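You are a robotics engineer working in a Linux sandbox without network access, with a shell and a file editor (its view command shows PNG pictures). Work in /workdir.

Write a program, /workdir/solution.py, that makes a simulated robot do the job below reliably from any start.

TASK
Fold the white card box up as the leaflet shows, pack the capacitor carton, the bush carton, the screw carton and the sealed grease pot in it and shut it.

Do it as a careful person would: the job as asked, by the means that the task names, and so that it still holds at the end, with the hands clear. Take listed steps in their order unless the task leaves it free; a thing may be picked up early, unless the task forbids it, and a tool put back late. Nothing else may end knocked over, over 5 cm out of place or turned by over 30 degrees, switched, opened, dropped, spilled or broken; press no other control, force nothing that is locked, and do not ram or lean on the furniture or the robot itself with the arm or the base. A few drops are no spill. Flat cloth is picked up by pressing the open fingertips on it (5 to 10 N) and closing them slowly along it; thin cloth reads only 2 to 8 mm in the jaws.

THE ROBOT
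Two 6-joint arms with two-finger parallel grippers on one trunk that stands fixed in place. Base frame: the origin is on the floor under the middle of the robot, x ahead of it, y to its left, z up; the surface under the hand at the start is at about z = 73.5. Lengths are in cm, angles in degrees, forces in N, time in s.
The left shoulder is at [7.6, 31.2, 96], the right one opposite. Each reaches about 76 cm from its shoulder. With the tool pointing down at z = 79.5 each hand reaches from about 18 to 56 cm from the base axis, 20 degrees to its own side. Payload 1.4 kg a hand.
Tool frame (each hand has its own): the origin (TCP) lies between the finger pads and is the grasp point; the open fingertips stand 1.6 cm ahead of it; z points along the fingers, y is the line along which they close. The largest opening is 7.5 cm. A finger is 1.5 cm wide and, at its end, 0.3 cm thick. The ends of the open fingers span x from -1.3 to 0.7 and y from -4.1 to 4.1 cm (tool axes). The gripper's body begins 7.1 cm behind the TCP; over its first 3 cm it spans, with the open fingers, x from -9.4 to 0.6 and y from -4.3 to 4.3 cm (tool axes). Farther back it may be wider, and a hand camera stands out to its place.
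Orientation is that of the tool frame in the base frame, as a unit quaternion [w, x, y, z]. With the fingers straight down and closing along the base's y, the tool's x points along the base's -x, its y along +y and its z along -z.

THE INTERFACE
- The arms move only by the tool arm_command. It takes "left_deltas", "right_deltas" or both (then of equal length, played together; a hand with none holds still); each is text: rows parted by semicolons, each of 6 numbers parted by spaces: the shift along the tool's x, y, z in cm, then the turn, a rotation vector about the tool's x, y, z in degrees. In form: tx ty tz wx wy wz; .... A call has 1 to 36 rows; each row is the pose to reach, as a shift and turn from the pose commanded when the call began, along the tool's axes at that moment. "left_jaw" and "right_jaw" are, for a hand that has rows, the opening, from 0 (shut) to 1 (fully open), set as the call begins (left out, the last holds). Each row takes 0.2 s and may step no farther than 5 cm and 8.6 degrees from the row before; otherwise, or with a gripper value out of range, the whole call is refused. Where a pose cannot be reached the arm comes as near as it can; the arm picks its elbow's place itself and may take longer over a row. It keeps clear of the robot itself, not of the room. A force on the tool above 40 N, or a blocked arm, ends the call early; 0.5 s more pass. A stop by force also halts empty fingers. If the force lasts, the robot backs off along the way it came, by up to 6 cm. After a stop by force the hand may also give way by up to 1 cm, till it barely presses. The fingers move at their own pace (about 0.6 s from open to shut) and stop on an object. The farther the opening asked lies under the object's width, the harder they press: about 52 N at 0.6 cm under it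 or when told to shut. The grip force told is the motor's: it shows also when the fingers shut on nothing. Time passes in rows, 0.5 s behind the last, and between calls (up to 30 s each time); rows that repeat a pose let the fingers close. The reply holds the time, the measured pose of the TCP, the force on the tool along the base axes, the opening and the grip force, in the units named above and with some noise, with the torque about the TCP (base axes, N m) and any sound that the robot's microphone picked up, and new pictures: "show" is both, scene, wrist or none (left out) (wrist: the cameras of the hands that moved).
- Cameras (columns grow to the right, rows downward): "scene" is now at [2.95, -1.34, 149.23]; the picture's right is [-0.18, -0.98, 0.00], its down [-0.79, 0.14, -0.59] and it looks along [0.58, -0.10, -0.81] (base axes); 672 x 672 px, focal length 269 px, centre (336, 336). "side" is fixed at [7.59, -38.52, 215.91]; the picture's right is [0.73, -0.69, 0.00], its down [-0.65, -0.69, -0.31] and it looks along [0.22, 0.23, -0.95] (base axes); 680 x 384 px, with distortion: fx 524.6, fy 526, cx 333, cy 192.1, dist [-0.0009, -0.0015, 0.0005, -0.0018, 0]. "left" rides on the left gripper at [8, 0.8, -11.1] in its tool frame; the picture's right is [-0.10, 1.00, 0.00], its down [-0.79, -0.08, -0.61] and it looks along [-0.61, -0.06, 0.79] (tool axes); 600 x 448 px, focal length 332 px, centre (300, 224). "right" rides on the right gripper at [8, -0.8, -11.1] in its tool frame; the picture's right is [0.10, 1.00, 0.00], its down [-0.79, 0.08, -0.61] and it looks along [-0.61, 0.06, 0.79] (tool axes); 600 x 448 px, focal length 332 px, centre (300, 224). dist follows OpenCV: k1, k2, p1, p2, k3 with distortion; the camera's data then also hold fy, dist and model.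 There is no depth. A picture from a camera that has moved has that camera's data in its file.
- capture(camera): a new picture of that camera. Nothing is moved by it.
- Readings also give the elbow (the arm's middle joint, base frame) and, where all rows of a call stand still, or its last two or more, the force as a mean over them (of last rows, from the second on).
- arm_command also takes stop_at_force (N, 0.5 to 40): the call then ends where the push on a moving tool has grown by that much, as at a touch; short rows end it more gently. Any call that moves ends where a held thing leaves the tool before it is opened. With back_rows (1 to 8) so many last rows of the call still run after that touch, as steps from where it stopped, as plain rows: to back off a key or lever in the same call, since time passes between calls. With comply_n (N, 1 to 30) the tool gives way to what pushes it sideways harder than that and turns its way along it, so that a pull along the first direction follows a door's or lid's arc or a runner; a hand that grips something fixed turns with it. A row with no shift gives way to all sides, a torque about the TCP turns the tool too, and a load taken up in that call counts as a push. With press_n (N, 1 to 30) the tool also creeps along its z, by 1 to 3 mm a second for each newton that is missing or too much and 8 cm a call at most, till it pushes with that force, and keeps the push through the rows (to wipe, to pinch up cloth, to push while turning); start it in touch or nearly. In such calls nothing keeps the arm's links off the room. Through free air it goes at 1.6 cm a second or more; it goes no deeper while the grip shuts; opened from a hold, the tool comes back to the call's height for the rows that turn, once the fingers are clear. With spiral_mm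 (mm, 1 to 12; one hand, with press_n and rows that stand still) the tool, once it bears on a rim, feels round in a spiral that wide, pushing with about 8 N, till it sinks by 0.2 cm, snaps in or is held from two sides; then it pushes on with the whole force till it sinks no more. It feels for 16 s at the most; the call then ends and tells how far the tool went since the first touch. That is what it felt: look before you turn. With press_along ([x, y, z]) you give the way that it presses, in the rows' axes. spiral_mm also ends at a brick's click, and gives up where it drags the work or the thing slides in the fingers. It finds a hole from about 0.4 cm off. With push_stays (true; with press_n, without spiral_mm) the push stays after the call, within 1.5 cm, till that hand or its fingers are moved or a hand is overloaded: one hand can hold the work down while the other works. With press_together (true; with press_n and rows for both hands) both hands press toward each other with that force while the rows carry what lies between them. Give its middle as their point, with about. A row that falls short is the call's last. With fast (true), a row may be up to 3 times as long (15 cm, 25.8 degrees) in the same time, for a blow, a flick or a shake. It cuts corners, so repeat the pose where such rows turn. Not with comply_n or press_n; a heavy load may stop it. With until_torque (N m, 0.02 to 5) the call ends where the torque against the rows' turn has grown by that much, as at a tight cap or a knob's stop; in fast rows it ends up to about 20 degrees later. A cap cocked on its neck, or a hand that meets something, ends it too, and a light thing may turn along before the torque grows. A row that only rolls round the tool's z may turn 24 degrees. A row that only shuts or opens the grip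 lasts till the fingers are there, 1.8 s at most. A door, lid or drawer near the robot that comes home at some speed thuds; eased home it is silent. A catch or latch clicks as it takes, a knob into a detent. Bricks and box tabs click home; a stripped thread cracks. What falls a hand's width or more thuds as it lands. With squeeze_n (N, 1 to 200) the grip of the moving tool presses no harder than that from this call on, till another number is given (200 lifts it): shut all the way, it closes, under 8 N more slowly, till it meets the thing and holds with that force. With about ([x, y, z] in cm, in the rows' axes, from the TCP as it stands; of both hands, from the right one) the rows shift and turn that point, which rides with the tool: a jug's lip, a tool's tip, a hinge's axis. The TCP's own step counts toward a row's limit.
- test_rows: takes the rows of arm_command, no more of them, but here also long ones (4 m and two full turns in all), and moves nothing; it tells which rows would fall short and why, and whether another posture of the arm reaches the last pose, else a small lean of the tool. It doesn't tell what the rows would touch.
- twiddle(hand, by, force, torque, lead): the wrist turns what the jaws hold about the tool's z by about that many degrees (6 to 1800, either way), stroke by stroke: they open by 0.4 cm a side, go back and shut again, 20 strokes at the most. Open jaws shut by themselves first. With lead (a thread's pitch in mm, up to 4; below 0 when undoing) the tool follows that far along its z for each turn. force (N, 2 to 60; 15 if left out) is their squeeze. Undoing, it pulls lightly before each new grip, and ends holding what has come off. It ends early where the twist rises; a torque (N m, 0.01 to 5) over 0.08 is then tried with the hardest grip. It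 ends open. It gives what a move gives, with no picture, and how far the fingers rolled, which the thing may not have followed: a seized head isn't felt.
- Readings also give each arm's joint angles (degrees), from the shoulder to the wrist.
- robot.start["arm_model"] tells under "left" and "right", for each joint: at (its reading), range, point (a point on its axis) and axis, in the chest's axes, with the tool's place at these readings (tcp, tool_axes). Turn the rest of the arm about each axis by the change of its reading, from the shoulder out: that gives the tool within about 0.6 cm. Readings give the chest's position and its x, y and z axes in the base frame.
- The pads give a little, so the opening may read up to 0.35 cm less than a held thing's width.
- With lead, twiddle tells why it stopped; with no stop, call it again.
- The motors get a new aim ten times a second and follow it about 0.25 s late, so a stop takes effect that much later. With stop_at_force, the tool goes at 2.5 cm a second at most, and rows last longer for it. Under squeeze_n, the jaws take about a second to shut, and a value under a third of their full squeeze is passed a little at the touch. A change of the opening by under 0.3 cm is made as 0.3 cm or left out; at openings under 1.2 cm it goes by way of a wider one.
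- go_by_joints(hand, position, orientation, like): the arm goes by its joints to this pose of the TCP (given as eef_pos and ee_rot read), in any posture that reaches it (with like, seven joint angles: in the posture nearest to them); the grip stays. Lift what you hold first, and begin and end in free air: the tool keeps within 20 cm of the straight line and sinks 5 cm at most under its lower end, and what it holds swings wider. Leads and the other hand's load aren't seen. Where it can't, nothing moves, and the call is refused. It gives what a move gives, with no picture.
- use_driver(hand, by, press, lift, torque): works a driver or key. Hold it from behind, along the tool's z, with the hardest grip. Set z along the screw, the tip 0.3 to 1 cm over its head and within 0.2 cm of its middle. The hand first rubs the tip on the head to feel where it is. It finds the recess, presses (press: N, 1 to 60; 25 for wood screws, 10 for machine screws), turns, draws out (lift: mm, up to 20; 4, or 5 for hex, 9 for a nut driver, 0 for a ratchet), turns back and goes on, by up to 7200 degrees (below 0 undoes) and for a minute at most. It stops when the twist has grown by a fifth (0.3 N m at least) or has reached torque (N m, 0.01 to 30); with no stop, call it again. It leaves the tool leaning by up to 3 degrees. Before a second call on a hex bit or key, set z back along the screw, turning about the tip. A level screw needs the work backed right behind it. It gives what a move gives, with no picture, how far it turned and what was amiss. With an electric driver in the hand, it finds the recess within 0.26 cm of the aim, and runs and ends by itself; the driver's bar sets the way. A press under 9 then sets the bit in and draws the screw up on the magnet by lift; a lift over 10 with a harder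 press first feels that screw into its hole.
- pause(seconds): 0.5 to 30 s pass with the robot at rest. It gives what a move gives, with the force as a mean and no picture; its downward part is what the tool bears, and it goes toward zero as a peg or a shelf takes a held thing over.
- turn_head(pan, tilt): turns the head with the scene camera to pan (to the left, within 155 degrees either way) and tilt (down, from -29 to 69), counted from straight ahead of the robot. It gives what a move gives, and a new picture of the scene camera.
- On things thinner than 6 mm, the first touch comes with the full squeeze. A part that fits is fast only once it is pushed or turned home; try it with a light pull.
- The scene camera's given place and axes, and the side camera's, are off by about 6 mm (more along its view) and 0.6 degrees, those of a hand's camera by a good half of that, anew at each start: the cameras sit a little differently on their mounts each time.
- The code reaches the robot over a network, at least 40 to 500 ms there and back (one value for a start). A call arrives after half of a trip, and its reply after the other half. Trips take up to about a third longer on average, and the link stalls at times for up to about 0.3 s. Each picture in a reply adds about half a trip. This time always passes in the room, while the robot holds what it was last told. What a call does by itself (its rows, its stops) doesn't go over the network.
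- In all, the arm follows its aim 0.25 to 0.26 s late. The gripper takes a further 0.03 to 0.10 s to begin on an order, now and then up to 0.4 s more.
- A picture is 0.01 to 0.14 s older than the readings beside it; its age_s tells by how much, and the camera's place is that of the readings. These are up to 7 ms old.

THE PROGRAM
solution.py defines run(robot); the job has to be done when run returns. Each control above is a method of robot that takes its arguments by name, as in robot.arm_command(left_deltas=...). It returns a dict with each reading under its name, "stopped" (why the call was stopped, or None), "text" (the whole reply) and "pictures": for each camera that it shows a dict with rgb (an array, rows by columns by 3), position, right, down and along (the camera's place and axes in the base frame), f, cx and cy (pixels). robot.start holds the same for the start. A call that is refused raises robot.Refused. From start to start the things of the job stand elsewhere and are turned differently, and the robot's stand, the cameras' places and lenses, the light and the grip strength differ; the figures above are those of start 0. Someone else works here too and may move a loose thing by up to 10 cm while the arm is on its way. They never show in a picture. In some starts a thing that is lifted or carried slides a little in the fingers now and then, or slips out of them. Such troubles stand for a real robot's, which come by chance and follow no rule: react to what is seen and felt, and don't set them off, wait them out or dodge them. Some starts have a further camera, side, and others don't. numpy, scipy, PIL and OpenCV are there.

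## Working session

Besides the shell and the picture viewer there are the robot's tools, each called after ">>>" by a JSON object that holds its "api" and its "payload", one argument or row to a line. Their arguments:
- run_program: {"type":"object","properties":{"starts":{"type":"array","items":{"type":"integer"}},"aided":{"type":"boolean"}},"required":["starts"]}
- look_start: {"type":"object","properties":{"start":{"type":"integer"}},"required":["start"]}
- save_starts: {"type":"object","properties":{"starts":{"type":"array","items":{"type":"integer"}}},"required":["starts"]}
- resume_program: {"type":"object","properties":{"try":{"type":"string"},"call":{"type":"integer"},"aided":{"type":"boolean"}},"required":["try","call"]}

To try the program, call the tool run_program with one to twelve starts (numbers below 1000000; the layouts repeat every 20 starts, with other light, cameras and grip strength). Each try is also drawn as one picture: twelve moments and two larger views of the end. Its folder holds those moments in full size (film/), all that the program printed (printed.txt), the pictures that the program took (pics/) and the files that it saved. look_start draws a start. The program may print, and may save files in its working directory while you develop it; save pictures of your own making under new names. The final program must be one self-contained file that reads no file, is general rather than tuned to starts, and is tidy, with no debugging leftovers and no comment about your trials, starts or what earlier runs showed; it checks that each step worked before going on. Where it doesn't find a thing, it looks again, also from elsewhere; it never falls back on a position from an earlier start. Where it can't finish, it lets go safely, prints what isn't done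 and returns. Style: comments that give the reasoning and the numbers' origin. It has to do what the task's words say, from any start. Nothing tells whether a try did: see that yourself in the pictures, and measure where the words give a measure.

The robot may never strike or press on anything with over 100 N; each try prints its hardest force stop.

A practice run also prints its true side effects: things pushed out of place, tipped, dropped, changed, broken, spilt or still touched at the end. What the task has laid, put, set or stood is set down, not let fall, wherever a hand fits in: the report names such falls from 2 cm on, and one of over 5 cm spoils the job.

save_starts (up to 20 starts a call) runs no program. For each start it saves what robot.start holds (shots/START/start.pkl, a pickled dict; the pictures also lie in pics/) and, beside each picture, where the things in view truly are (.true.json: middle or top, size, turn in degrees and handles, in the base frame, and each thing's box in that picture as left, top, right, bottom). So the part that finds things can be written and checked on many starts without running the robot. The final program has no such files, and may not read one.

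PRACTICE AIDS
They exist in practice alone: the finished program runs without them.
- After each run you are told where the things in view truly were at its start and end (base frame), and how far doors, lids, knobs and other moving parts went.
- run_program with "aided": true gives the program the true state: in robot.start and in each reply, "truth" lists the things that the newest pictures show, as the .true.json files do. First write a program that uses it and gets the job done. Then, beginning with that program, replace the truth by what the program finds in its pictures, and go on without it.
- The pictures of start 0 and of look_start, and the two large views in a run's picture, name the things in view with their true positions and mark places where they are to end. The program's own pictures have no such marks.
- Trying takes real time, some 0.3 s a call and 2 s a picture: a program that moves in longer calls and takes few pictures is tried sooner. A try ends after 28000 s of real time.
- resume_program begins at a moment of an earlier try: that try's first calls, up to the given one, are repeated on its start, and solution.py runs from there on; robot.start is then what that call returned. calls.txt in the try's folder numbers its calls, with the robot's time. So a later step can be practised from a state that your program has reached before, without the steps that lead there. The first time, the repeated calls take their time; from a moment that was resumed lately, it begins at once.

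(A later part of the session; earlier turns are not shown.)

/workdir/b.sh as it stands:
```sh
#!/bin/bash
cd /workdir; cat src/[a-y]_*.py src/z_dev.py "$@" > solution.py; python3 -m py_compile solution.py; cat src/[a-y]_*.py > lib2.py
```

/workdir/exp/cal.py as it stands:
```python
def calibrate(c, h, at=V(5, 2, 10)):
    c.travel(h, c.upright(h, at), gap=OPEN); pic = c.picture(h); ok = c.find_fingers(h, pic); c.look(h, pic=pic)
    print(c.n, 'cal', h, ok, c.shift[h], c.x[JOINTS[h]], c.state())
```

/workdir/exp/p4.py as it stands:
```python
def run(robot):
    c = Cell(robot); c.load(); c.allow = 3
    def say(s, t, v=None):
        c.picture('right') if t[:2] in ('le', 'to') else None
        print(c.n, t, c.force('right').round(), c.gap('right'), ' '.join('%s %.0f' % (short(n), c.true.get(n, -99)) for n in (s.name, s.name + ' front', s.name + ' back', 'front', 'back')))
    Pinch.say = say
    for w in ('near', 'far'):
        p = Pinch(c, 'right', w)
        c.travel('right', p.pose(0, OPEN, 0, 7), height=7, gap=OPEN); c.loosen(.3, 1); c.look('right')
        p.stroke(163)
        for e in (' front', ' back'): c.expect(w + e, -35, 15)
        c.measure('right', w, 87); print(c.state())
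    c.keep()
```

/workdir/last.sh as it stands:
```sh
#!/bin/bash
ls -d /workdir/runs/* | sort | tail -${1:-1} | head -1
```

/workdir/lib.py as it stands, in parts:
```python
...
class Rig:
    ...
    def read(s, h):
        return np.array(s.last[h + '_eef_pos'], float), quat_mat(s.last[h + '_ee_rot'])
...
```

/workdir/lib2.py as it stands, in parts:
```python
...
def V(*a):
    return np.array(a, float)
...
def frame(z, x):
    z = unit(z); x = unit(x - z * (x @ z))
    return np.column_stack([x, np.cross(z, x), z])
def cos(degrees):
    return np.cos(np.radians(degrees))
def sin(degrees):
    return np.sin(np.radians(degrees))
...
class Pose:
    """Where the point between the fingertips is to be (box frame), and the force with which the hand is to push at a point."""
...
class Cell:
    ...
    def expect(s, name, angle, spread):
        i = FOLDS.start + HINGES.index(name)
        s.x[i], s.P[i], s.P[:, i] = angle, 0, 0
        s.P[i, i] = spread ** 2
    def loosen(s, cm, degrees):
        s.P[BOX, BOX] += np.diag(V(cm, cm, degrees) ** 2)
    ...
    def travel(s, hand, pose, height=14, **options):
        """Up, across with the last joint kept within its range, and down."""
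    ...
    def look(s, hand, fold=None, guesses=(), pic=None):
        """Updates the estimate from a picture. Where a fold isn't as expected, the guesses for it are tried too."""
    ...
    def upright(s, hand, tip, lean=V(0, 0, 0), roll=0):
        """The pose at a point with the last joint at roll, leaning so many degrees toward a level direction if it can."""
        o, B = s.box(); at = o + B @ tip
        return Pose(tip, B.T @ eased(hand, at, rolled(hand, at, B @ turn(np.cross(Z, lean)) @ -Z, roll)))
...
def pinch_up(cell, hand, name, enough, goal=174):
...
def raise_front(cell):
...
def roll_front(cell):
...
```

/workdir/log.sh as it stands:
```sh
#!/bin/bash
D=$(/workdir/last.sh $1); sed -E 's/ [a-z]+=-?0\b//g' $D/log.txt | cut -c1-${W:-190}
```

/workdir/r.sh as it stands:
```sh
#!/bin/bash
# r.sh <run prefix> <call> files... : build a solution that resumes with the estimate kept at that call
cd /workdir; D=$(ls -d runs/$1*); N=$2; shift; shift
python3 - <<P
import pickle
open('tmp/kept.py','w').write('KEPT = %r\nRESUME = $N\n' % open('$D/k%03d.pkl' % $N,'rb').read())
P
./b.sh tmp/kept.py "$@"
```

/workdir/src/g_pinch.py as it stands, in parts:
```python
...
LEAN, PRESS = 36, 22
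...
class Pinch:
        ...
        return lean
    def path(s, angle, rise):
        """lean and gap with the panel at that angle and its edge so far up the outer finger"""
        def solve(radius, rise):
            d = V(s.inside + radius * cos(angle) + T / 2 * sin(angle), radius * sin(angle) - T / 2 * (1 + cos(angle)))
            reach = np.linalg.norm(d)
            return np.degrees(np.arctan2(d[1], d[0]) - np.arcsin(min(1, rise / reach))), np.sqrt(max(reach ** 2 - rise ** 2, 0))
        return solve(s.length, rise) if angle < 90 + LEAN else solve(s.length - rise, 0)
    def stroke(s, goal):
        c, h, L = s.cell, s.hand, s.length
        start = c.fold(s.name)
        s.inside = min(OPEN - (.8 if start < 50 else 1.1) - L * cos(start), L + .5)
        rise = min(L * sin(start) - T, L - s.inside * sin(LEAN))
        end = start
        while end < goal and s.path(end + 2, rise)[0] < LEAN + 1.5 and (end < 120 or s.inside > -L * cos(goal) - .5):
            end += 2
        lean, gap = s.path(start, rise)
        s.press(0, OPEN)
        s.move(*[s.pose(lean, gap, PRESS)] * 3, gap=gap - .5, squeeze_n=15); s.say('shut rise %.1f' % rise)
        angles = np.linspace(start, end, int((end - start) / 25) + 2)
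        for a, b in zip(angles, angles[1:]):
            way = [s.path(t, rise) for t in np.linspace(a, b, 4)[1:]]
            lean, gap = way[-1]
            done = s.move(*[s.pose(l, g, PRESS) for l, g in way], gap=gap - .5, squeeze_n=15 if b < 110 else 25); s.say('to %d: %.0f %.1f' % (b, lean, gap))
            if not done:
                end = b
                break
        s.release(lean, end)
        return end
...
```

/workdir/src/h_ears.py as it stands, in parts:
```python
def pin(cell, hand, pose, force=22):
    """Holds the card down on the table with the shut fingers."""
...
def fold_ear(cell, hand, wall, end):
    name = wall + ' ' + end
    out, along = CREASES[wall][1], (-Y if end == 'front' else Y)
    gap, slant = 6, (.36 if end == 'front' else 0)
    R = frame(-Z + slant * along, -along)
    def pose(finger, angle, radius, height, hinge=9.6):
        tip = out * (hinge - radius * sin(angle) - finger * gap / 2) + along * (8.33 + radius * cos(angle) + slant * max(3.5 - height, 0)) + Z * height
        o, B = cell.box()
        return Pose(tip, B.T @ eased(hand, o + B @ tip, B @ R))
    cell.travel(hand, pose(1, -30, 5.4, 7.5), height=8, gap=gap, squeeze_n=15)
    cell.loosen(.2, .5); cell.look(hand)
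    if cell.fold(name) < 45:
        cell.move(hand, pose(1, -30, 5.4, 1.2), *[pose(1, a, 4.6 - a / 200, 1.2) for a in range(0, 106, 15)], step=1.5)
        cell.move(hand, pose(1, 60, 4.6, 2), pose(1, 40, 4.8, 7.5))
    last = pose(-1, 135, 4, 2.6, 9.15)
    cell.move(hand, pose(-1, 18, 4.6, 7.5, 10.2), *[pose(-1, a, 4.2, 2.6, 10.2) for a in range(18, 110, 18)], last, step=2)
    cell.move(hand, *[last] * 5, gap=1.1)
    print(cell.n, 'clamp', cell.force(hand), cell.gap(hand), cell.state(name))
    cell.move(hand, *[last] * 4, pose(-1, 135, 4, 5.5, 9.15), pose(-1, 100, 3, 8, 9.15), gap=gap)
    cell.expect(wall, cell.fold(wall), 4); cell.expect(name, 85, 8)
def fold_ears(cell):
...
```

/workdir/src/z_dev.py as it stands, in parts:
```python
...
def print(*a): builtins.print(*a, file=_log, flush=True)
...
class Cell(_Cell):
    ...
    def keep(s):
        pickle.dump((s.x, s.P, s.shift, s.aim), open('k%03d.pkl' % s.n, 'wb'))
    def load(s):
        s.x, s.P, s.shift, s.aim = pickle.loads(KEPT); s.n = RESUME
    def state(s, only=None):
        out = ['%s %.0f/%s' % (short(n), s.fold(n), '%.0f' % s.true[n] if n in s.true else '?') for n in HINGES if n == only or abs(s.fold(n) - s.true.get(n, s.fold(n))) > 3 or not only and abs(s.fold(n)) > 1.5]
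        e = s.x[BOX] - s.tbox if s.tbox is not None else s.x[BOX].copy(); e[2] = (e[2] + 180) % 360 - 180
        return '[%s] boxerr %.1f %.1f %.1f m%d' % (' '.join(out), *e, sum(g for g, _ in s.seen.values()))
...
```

View /workdir/tmp/a.png

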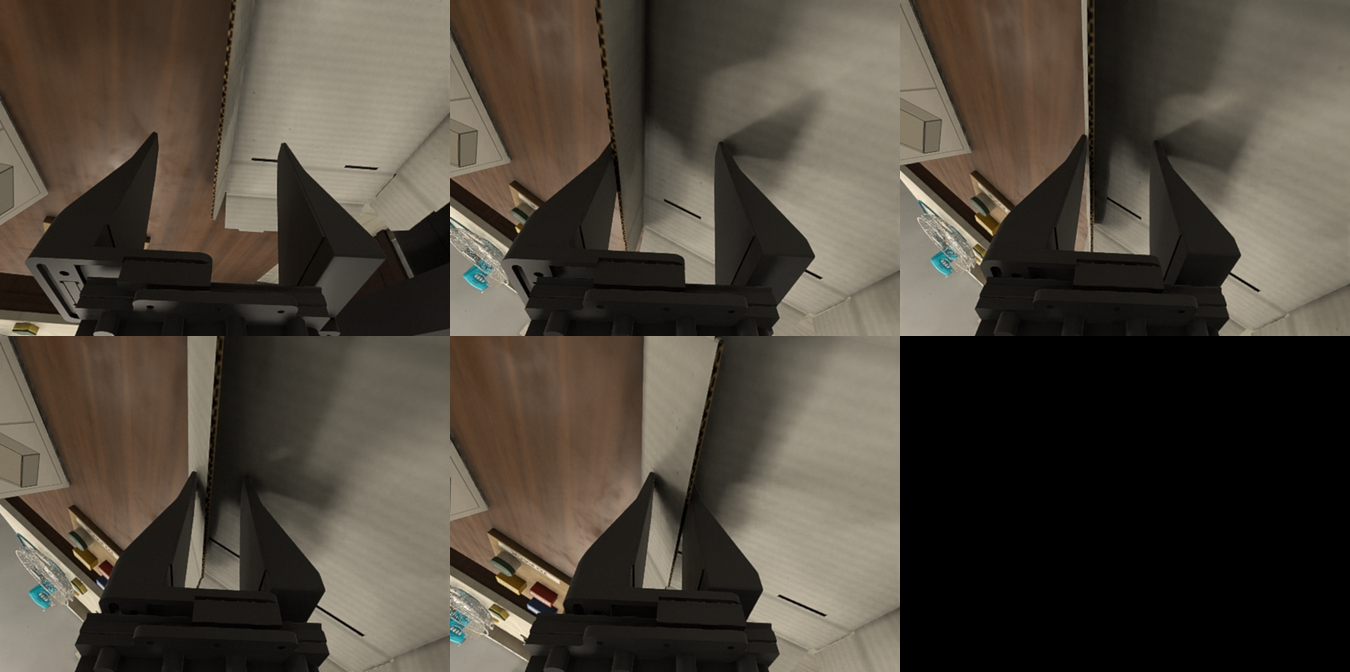

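```bash
cd /workdir && python3 - <<'P'
s=open('src/g_pinch.py').read()
i=s.index('    def path(s, angle, rise):'); j=s.index('    def stroke(s, goal):')
s=s[:i]+'''    def path(s, angle, rise):
        """lean and gap with the panel at that angle and its edge so far up the outer finger"""
        if angle >= 90 + LEAN:
            return LEAN, (s.inside * sin(angle) + T / 2 * (1 + cos(angle))) / sin(angle - LEAN)
        d = V(s.inside + s.length * cos(angle) + T / 2 * sin(angle), s.length * sin(angle) - T / 2 * (1 + cos(angle)))
        reach = np.linalg.norm(d)
        return np.degrees(np.arctan2(d[1], d[0]) - np.arcsin(min(1, rise / reach))), np.sqrt(max(reach ** 2 - rise ** 2, 0))
'''+s[j:]
s=s.replace("(end < 120 or s.inside > -L * cos(goal) - .5)","(end < 130 or s.inside > L - 1)")
s=s.replace("angles = np.linspace(start, end, int((end - start) / 25) + 2)","angles = np.r_[np.linspace(start, min(end, 126), int((min(end, 126) - start) / 25) + 2), np.arange(end, 128, -8)[::-1]]")
s=s.replace("gap=gap - .5, squeeze_n=15 if b < 110 else 25)","gap=gap - (.5 if b < 110 else .3), squeeze_n=15 if b < 110 else 25)")
open('src/g_pinch.py','w').write(s)
P
sed -i 's/p.stroke(163)/p.stroke(160)/' exp/p4.py; ./r.sh 041 129 exp/cal.py exp/p4.py
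```

```text
(no output)
```

>>> {"api": "resume_program", "payload": {
  "try": "041_start5",
  "call": 129,
  "aided": true
}}

```text
start 5: the program ran to its end; ended at 248 s after 46 calls; force stops 0; side effects: none; picture: runs/051_start5/film.png
truly, at the start (base frame, cm): white card box middle [41.6, -18.5, 73.6], turned -171.0 degrees; capacitor carton middle [58.9, 30.7, 75.8], turned -7.0 degrees; white card box inside top [41.6, -18.7, 73.8], turned -171.0 degrees; bush carton middle [65.2, 24.0, 75.7], turned -7.0 degrees; screw carton middle [57.6, 19.8, 75.6], turned -7.0 degrees; sealed grease pot middle [64.0, 14.0, 75.7], turned -7.0 degrees; white card box right front ear middle [28.1, -9.2, 73.6], turned to -0.0 degrees (shut 90.0, open 0.0); white card box front wall middle [39.8, -7.3, 73.6], turned to -0.0 degrees (shut 90.0, open 0.0); white card box wall top middle [39.3, -4.4, 73.6], turned to -0.0 degrees (shut 90.0, open 0.0); white card box inner wall middle [38.9, -1.5, 73.6], turned to -0.0 degrees (shut 90.0, open 0.0); white card box right side middle [29.9, -20.4, 73.6], turned to 0.0 degrees (shut 90.0, open 0.0); white card box left front ear middle [51.4, -5.6, 73.6], turned to -0.0 degrees (shut 90.0, open 0.0); white card box left side middle [53.2, -16.7, 73.6], turned to 0.0 degrees (shut 90.0, open 0.0); white card box right back ear middle [31.7, -31.5, 73.6], turned to 0.0 degrees (shut 90.0, open 0.0); white card box back wall middle [43.3, -29.7, 73.6], turned to -0.0 degrees (shut 90.0, open 0.0); white card box left back ear middle [55.0, -27.8, 73.6], turned to 0.0 degrees (shut 90.0, open 0.0)
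truly, at the end (base frame, cm): white card box middle [38.4, -20.4, 73.7], turned -167.0 degrees; capacitor carton middle [58.9, 30.7, 75.8], turned -7.0 degrees; white card box inside top [38.4, -20.6, 73.8], turned -167.0 degrees; bush carton middle [65.2, 24.0, 75.7], turned -7.0 degrees; screw carton middle [57.6, 19.8, 75.6], turned -7.0 degrees; sealed grease pot middle [64.0, 14.0, 75.7], turned -7.0 degrees; white card box left side middle [47.5, -18.3, 76.3], turned to 85.9 degrees (shut 90.0, open 0.0); white card box right side middle [29.1, -22.6, 76.3], turned to 82.7 degrees (shut 90.0, open 0.0); white card box back wall middle [40.9, -31.5, 73.7], turned to -0.0 degrees (shut 90.0, open 0.0); white card box front wall middle [35.8, -9.4, 73.7], turned to 0.1 degrees (shut 90.0, open 0.0); white card box left back ear middle [50.4, -29.2, 76.3], turned to -7.7 degrees (shut 90.0, open 0.0); white card box left front ear middle [45.3, -7.3, 76.3], turned to -7.7 degrees (shut 90.0, open 0.0); white card box wall top middle [35.1, -6.5, 73.7], turned to 0.9 degrees (shut 90.0, open 0.0); white card box right back ear middle [31.6, -33.6, 76.3], turned to -1.7 degrees (shut 90.0, open 0.0); white card box right front ear middle [26.5, -11.6, 76.3], turned to -1.6 degrees (shut 90.0, open 0.0); white card box inner wall middle [34.5, -3.8, 74.7], turned to 21.4 degrees (shut 90.0, open 0.0)
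truly, parts that move: white card box right front ear turns from 90 (shut) to 0 (open) degrees: -0 at the start, -17.3 to -0 on the way, -1.6 at the end; white card box front wall turns from 90 (shut) to 0 (open) degrees: -0 at the start, -0 to 0.1 on the way, 0.1 at the end; white card box wall top turns from 90 (shut) to 0 (open) degrees: -0 at the start, -0 to 0.9 on the way, 0.9 at the end; white card box inner wall turns from 90 (shut) to 0 (open) degrees: -0 at the start, -0 to 21.4 on the way, 21.4 at the end; white card box right side turns from 90 (shut) to 0 (open) degrees: 0 at the start, 0 to 144.2 on the way, 82.7 at the end; white card box left front ear turns from 90 (shut) to 0 (open) degrees: -0 at the start, -26.8 to -0 on the way, -7.7 at the end; white card box left side turns from 90 (shut) to 0 (open) degrees: 0 at the start, 0 to 147.9 on the way, 85.9 at the end; white card box right back ear turns from 90 (shut) to 0 (open) degrees: 0 at the start, -17.5 to 0 on the way, -1.7 at the end
```

```bash
cd /workdir && W=200 ./log.sh
```

```text
133 down a=4.5 sink 0.00 [ 6. -0. 27.] 7.42 near 69 nf -1 nb -1 front 0 back 0
134 shut rise 2.7 [ 6. -2. 22.] 7.38 near 70 nf -1 nb -1 front 0 back 0
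136 to 88: 25 6.6 [ 5. -1. 21.] 6.23 near 89 nf -1 nb -1 front 0 back 0
138 to 107: 31 5.2 [ 5. -2. 22.] 4.72 near 110 nf -1 nb -1 front 0 back 0
140 to 126: 36 3.7 [ 6. -1. 22.] 3.38 near 128 nf -1 nb -1 front 0 back 0
142 to 129: 36 3.6 [ 4. -1. 22.] 3.38 near 128 nf -1 nb -1 front 0 back 0
144 to 137: 36 3.2 [ 7. -1. 23.] 2.99 near 135 nf -2 nb -2 front 0 back 0
146 to 145: 36 2.7 [ 5. -0. 17.] 2.45 near 140 nf -12 nb -12 front 0 back 0
148 to 153: 36 2.3 [ 6. -0. 18.] 2.12 near 142 nf -16 nb -16 front 0 back 0
150 to 161: 36 1.8 [ 1. -0. 18.] 1.58 near 144 nf -17 nb -18 front 0 back 0
152 near ok +1 (33, 33) 1.8 [near 85/83 nf -35/-2 nb -35/-2] boxerr 0.1 -0.1 0.0 m103
[inner 21/22 near 85/83 nf -35/-2 nb -35/-2 far 75/74] boxerr 0.1 -0.1 0.0 m103
156 down a=5.0 sink 0.00 [-7. -1. 27.] 7.45 far 74 ff -0 fb -0 front 0 back 0
157 shut rise 2.4 [-4.  1. 25.] 7.42 far 84 ff -0 fb -0 front 0 back 0
159 to 91: 27 6.8 [-2. -1. 24.] 6.26 far 101 ff -0 fb -0 front 0 back 0
161 to 108: 32 5.5 [-3. -1. 23.] 5.11 far 116 ff -0 fb -0 front 0 back 0
163 to 126: 36 4.1 [-2. -1. 22.] 3.74 far 135 ff -2 fb -2 front 0 back 0
165 to 128: 36 4.0 [ 0. -1. 24.] 3.74 far 135 ff -2 fb -2 front 0 back 0
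167 to 136: 36 3.5 [-4. -1. 20.] 3.31 far 140 ff -10 fb -10 front 0 back 0
169 to 144: 36 3.1 [-3.  0. 18.] 2.77 far 144 ff -21 fb -21 front 0 back 0
171 to 152: 36 2.6 [-5. -1. 17.] 2.38 far 147 ff -24 fb -24 front 0 back 0
173 to 160: 36 2.0 [-6. -0. 16.] 1.84 far 148 ff -27 fb -27 front 0 back 0
175 far ok +1 (27, 28) 1.7 [nf -35/-2 nb -35/-2 far 86/86 ff -35/-8 fb -35/-8] boxerr 0.3 0.1 -0.3 m104
[inner 21/22 near 84/83 nf -35/-2 nb -35/-2 far 86/86 ff -35/-8 fb -35/-8] boxerr 0.3 0.1 -0.3 m104
```

```bash
cd /workdir
python3 - <<'P'
s=open('src/h_ears.py').read()
s=s.replace("hinge=9.6","hinge=9.4").replace("10.2)","9.7)").replace("pose(1, -30, 5.4, 7.5)","pose(1, -38, 5.4, 7.5)").replace("pose(1, -30, 5.4, 1.2)","pose(1, -38, 5.4, 1.1)").replace("4.6 - a / 200, 1.2)","4.6 - a / 200, 1.1)")
open('src/h_ears.py','w').write(s)
P
cat > exp/p4.py <<'P'
def run(robot):
    c = Cell(robot); c.load()
    for w in ('near', 'far'):
        for e in (' front', ' back'): c.expect(w + e, -5, 6)
    c.expect('inner', 22, 2)
    c.travel('right', c.upright('right', V(0, 25, 12)))
    calibrate(c, 'left', V(3, -6, 10))
    fold_ears(c); print(c.state())
    pinch_up(c, 'right', 'inner', 45, 138)
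    c.travel('right', c.upright('right', V(0, 4, 10))); c.loosen(.3, 1); c.look('right')
    pin(c, 'right', Pose(V(3.3, 1.5, T), frame(-Z - .42 * Y, X))); c.keep()
    raise_front(c)
    roll_front(c)
P
./r.sh 051 175 exp/cal.py exp/p4.py
```

```text
(no output)
```

>>> {"api": "resume_program", "payload": {
  "try": "051_start5",
  "call": 175,
  "aided": true
}}

```text
start 5: the program ran to its end; ended at 602 s after 202 calls; force stops 0; side effects: none; picture: runs/052_start5/film.png
truly, at the start (base frame, cm): white card box middle [41.6, -18.5, 73.6], turned -171.0 degrees; capacitor carton middle [58.9, 30.7, 75.8], turned -7.0 degrees; white card box inside top [41.6, -18.7, 73.8], turned -171.0 degrees; bush carton middle [65.2, 24.0, 75.7], turned -7.0 degrees; screw carton middle [57.6, 19.8, 75.6], turned -7.0 degrees; sealed grease pot middle [64.0, 14.0, 75.7], turned -7.0 degrees; white card box right front ear middle [28.1, -9.2, 73.6], turned to -0.0 degrees (shut 90.0, open 0.0); white card box front wall middle [39.8, -7.3, 73.6], turned to -0.0 degrees (shut 90.0, open 0.0); white card box wall top middle [39.3, -4.4, 73.6], turned to -0.0 degrees (shut 90.0, open 0.0); white card box inner wall middle [38.9, -1.5, 73.6], turned to -0.0 degrees (shut 90.0, open 0.0); white card box right side middle [29.9, -20.4, 73.6], turned to 0.0 degrees (shut 90.0, open 0.0); white card box left front ear middle [51.4, -5.6, 73.6], turned to -0.0 degrees (shut 90.0, open 0.0); white card box left side middle [53.2, -16.7, 73.6], turned to 0.0 degrees (shut 90.0, open 0.0); white card box right back ear middle [31.7, -31.5, 73.6], turned to 0.0 degrees (shut 90.0, open 0.0); white card box back wall middle [43.3, -29.7, 73.6], turned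 to -0.0 degrees (shut 90.0, open 0.0); white card box left back ear middle [55.0, -27.8, 73.6], turned to 0.0 degrees (shut 90.0, open 0.0)
truly, at the end (base frame, cm): white card box middle [30.9, -7.5, 73.6], turned -101.0 degrees; capacitor carton middle [58.9, 30.7, 75.8], turned -7.0 degrees; white card box inside top [31.0, -7.5, 73.8], turned -101.0 degrees; bush carton middle [65.2, 24.0, 75.7], turned -7.0 degrees; screw carton middle [57.6, 19.8, 75.6], turned -7.0 degrees; sealed grease pot middle [64.0, 14.0, 75.7], turned -7.0 degrees; white card box right back ear middle [38.8, -16.0, 76.7], turned to 68.2 degrees (shut 90.0, open 0.0); white card box right side middle [29.1, -16.9, 76.3], turned to 80.9 degrees (shut 90.0, open 0.0); white card box back wall middle [42.0, -9.6, 73.7], turned to 0.0 degrees (shut 90.0, open 0.0); white card box left back ear middle [40.2, -2.6, 76.6], turned to 91.5 degrees (shut 90.0, open 0.0); white card box right front ear middle [21.3, -12.5, 76.7], turned to 87.8 degrees (shut 90.0, open 0.0); white card box left side middle [32.6, 1.8, 76.3], turned to 83.1 degrees (shut 90.0, open 0.0); white card box right lid wing middle [51.0, -22.2, 73.7], turned to 1.2 degrees (shut 90.0, open 0.0); white card box front wall middle [19.8, -5.4, 72.9], turned to -17.1 degrees (shut 90.0, open 0.0); white card box lid middle [52.6, -11.6, 73.6], turned to -0.0 degrees (shut 90.0, open 0.0); white card box wall top middle [17.0, -4.9, 72.0], turned to -1.2 degrees (shut 90.0, open 0.0)
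truly, parts that move: white card box right front ear turns from 90 (shut) to 0 (open) degrees: -0 at the start, -17.3 to 168.2 on the way, 87.8 at the end; white card box front wall turns from 90 (shut) to 0 (open) degrees: -0 at the start, -37.7 to 0.1 on the way, -17.1 at the end; white card box wall top turns from 90 (shut) to 0 (open) degrees: -0 at the start, -5.7 to 0.9 on the way, -1.2 at the end; white card box inner wall turns from 90 (shut) to 0 (open) degrees: -0 at the start, -0 to 21.4 on the way, 14.9 at the end; white card box right side turns from 90 (shut) to 0 (open) degrees: 0 at the start, 0 to 144.2 on the way, 80.9 at the end; white card box left front ear turns from 90 (shut) to 0 (open) degrees: -0 at the start, -26.8 to -0 on the way, -7.7 at the end; white card box left side turns from 90 (shut) to 0 (open) degrees: 0 at the start, 0 to 147.9 on the way, 83.1 at the end; white card box right back ear turns from 90 (shut) to 0 (open) degrees: 0 at the start, -17.5 to 166.9 on the way, 68.2 at the end
```

```bash
cd /workdir && W=170 ./log.sh
```

```text
178 cal left True [-0.25 -0.08  0.48] [ 0.06 -0.02  0.04 -0.92  0.38  1.35] [inner 22/22 near 83/83 nf -4/-2 nb -5/-2 far 87/86 ff -8/-8 fb -7/-8] boxerr 0.3 0.0 -0.2 m18
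181 pin left [-0.97 -4.7  23.6 ] sink 0.00 [ 2.4  -7.96 -0.1 ]
187 clamp [-0.85 -0.11  0.1 ] 1.08 [nb -2/167] boxerr 0.4 -0.2 -0.0 m180
194 clamp [-2.45  1.38 -0.6 ] 1.04 [near 83/78 fb -8/170] boxerr 0.5 -0.2 -0.1 m140
200 pin left [-1.64 -3.11 22.  ] sink 0.00 [ -6.2  -18.28  -0.08]
206 clamp [-2.5  -1.07 -1.  ] 1.08 [top 1/-5 inner 22/1 nf -4/168 far 86/79 fb 85/92] boxerr 0.3 0.2 -0.1 m20
213 pin left [ 2.04 -2.73 18.4 ] sink 0.30 [  7.28 -18.54  -0.48]
219 clamp [-1.82 -2.56 -0.4 ] 1.12 [front -0/-34 inner 22/13 back -0/9 lid -0/8 near 83/73 nb 92/106 ff -9/-8 fb 85/92] boxerr 0.6 -15.3 -70.1 m0
228 near back UNSURE +5 (0, 17) 10.0 [front -0/-18 inner 22/14 near 83/73 nb 85/91 ff 85/-8 fb 85/92] boxerr 8.3 -14.6 -72.1 m0
233 near front UNSURE +5 (0, 17) 10.0 [front -0/-18 inner 22/14 near 83/73 nf 85/88 nb 85/91 ff 85/-8 fb 85/92] boxerr 8.3 -14.6 -72.1 m3
238 far back UNSURE +5 (0, 20) 10.0 [front -0/-18 inner 22/14 near 83/73 nb 85/91 ff 85/-8 fb 85/92] boxerr 8.3 -14.6 -72.1 m0
243 far front UNSURE +5 (1, 26) 10.0 [front -0/-18 inner 22/14 near 83/73 nb 85/91 ff 85/-8 fb 85/92] boxerr 8.3 -14.6 -72.1 m1
[front -0/-18 inner 22/14 near 83/73 nf 85/88 nb 85/91 far 86/86 ff 85/-8 fb 85/92] boxerr 8.3 -14.6 -72.1 m1
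256 inner UNSURE +5 (10, 54) 10.0 [front 0/-17 top 14/-1 inner 27/14 nb 85/72 ff 85/-8 fb 85/92] boxerr 8.1 -13.5 -67.1 m10
269 inner UNSURE +5 (10, 54) 10.0 [front 0/-17 top 16/-1 inner 31/14 nb 85/72 ff 85/-8 fb 85/92] boxerr 8.1 -13.4 -67.1 m10
282 inner UNSURE +5 (12, 53) 10.0 [front 0/-17 top 17/-1 inner 35/14 nb 85/72 ff 85/-8 fb 85/92] boxerr 8.1 -13.4 -67.1 m12
295 inner UNSURE +5 (8, 53) 10.0 [front 0/-17 top 20/-1 inner 40/14 nb 85/72 ff 85/-8 fb 85/92] boxerr 8.0 -13.3 -66.1 m8
308 inner UNSURE +5 (8, 53) 10.0 [front 0/-17 top 22/-1 inner 45/14 nb 85/72 ff 85/-8 fb 85/92] boxerr 8.0 -13.2 -66.1 m8
322 inner UNSURE +5 (3, 52) 10.0 [front 0/-17 top 29/-1 inner 57/14 nb 85/68 ff 85/-8 fb 85/92] boxerr 8.0 -13.2 -66.1 m3
327 pin right [-0.87  1.12 19.2 ] sink 0.22 [ 3.26  1.83 -0.05]
330 hover lead [-17.99   7.71] trail [-20.02   6.41] [0. 0. 2.] 0 front -17 top -1 inner 14 near 81 far 86 nf 88 ff -8
333 grasp lead [-15.93   1.99] trail [-15.93   1.99] [-1.  2. -1.] 34 front -17 top -1 inner 14 near 81 far 86 nf 88 ff -8
336 24 [ 0. -0.  2.] 24 lead [-14.83   4.86] trail [-14.83   4.86] [ 2. -5.  1.] 34 front -17 top -1 inner 14 near 81 far 86 nf 88 ff -8
339 48 [ 0. -0.  1.] 27 lead [-12.77   6.97] trail [-12.77   6.97] [ 2. -5.  0.] 34 front -17 top -1 inner 14 near 81 far 86 nf 88 ff -8
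343 73 [-0.  0.  0.] 29 lead [-10.43   8.19] trail [-10.43   8.19] [ 1. -4. -0.] 34 front -17 top -1 inner 14 near 81 far 86 nf 88 ff -8
345 73 [-0.  0. -0.] 29 lead [-10.43   8.19] trail [-10.43   8.19] [ 2. -4.  0.] 34 front -17 top -1 inner 14 near 81 far 86 nf 88 ff -8
347 back lead [-13.75   5.81] trail [-13.75   5.81] [-1.  4. -1.] 34 front -17 top -1 inner 14 near 81 far 86 nf 88 ff -8
349 let go lead [-12.71  11.69] trail [-15.69  11.43] [-1.  2. -3.] 0 front -17 top -1 inner 14 near 81 far 86 nf 88 ff -8
351 open lead [-16.83   7.41] trail [-20.98   3.85] [0. 1. 4.] 0 front -17 top -1 inner 14 near 81 far 83 nf 88 ff -8
353 (36, 4, 52) [ 0.  1. -1.] lead [-13.27   8.05] trail [-17.44   4.45] [-0.  1.  2.] 0 front -17 top -1 inner 14 near 81 far 83 nf 88 ff -8
355 (48, 6, 62) [-0.  1. -1.] lead [-11.04   8.29] trail [-15.26   4.75] [ 0. -2. -0.] 0 front -17 top -1 inner 14 near 81 far 83 nf 88 ff -8
357 (58, 9, 74) [-0.  1. -1.] lead [-8.72  7.95] trail [-12.95   4.42] [ 1. -4.  2.] 0 front -17 top -1 inner 14 near 81 far 83 nf 88 ff -8
359 (64, 12, 86) [-0.  1. -1.] lead [-7.45  6.97] trail [-11.68   3.44] [ 1. -3.  2.] 0 front -17 top -1 inner 14 near 81 far 83 nf 88 ff -8
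361 (69, 14, 94, 32) gap 4.2 [-0.  1. -1.] lead [-6.6   6.31] trail [-10.15   4.04] [ 1. -2.  2.] 0 front -17 top -1 inner 14 near 81 far 83 nf 88 ff -8
363 (74, 17, 102, 26) gap 4.0 [-0.  1. -1.] lead [-6.21  5.15] trail [-9.69  3.42] [ 1. -3.  1.] 0 front -17 top -1 inner 14 near 81 far 83 nf 88 ff -8
365 (78, 23, 110, 19) gap 3.4 [-0.  1. -1.] lead [-6.01  4.1 ] trail [-9.31  2.96] [ 1. -4.  0.] 0 front -17 top -1 inner 14 near 81 far 83 nf 88 ff -8
367 (83, 35, 118, 10) gap 2.5 [-1.  0. -1.] lead [-6.56  2.79] trail [-8.94  2.36] [ 0. -4.  1.] 0 front -17 top -1 inner 14 near 81 far 83 nf 88 ff -8
369 (87, 50, 120, 3) gap 1.5 [-1.  0. -1.] lead [-7.34  2.01] trail [-8.92  1.92] [ 1. -5.  0.] 0 front -17 top -1 inner 14 near 81 far 83 nf 88 ff -8
371 shut lead [-8.22  1.95] trail [-8.22  1.95] [ 1. -5.  0.] 26 front -17 top -1 inner 14 near 81 far 83 nf 88 ff -8
373 shut lead [-8.28  1.92] trail [-8.28  1.92] [-0.  2.  1.] 26 front -17 top -1 inner 14 near 81 far 83 nf 88 ff -8
375 down lead [-8.42  1.07] trail [-8.42  1.07] [ 2. -3.  1.] 26 front -17 top -1 inner 14 near 81 far 83 nf 88 ff -8
377 open lead [-6.92  1.83] trail [-9.91  1.83] [-1.  4. -1.] 0 front -17 top -1 inner 14 near 81 far 83 nf 88 ff -8
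```

```bash
cd /workdir && ls && wc -l src/*.py exp/*.py
```

```text
__pycache__
b.sh
base.py
dev.py
devv.py
exp
kin.py
last.sh
lib.py
lib2.py
log.sh
mk.sh
mklib.sh
model.py
pics
r.sh
replay.py
runs
sh.py
shots
solution.py
src
start0
tmp
vis.py
   25 src/a_head.py
   50 src/b_kin.py
   34 src/c_model.py
  112 src/d_vis.py
  178 src/e_cell.py
  121 src/g_pinch.py
   50 src/h_ears.py
   47 src/i_front.py
   56 src/z_dev.py
    3 exp/cal.py
   18 exp/e1.py
   58 exp/e10.py
   22 exp/e11.py
    4 exp/e12.py
   22 exp/e2.py
   15 exp/e3.py
   27 exp/e4.py
   25 exp/e5.py
   20 exp/e6.py
   32 exp/e7.py
   32 exp/e8.py
   50 exp/e9.py
   58 exp/fold.py
   20 exp/k1.py
   41 exp/p1.py
    6 exp/p2.py
   11 exp/p3.py
   13 exp/p4.py
   21 exp/p5.py
 1171 total
```

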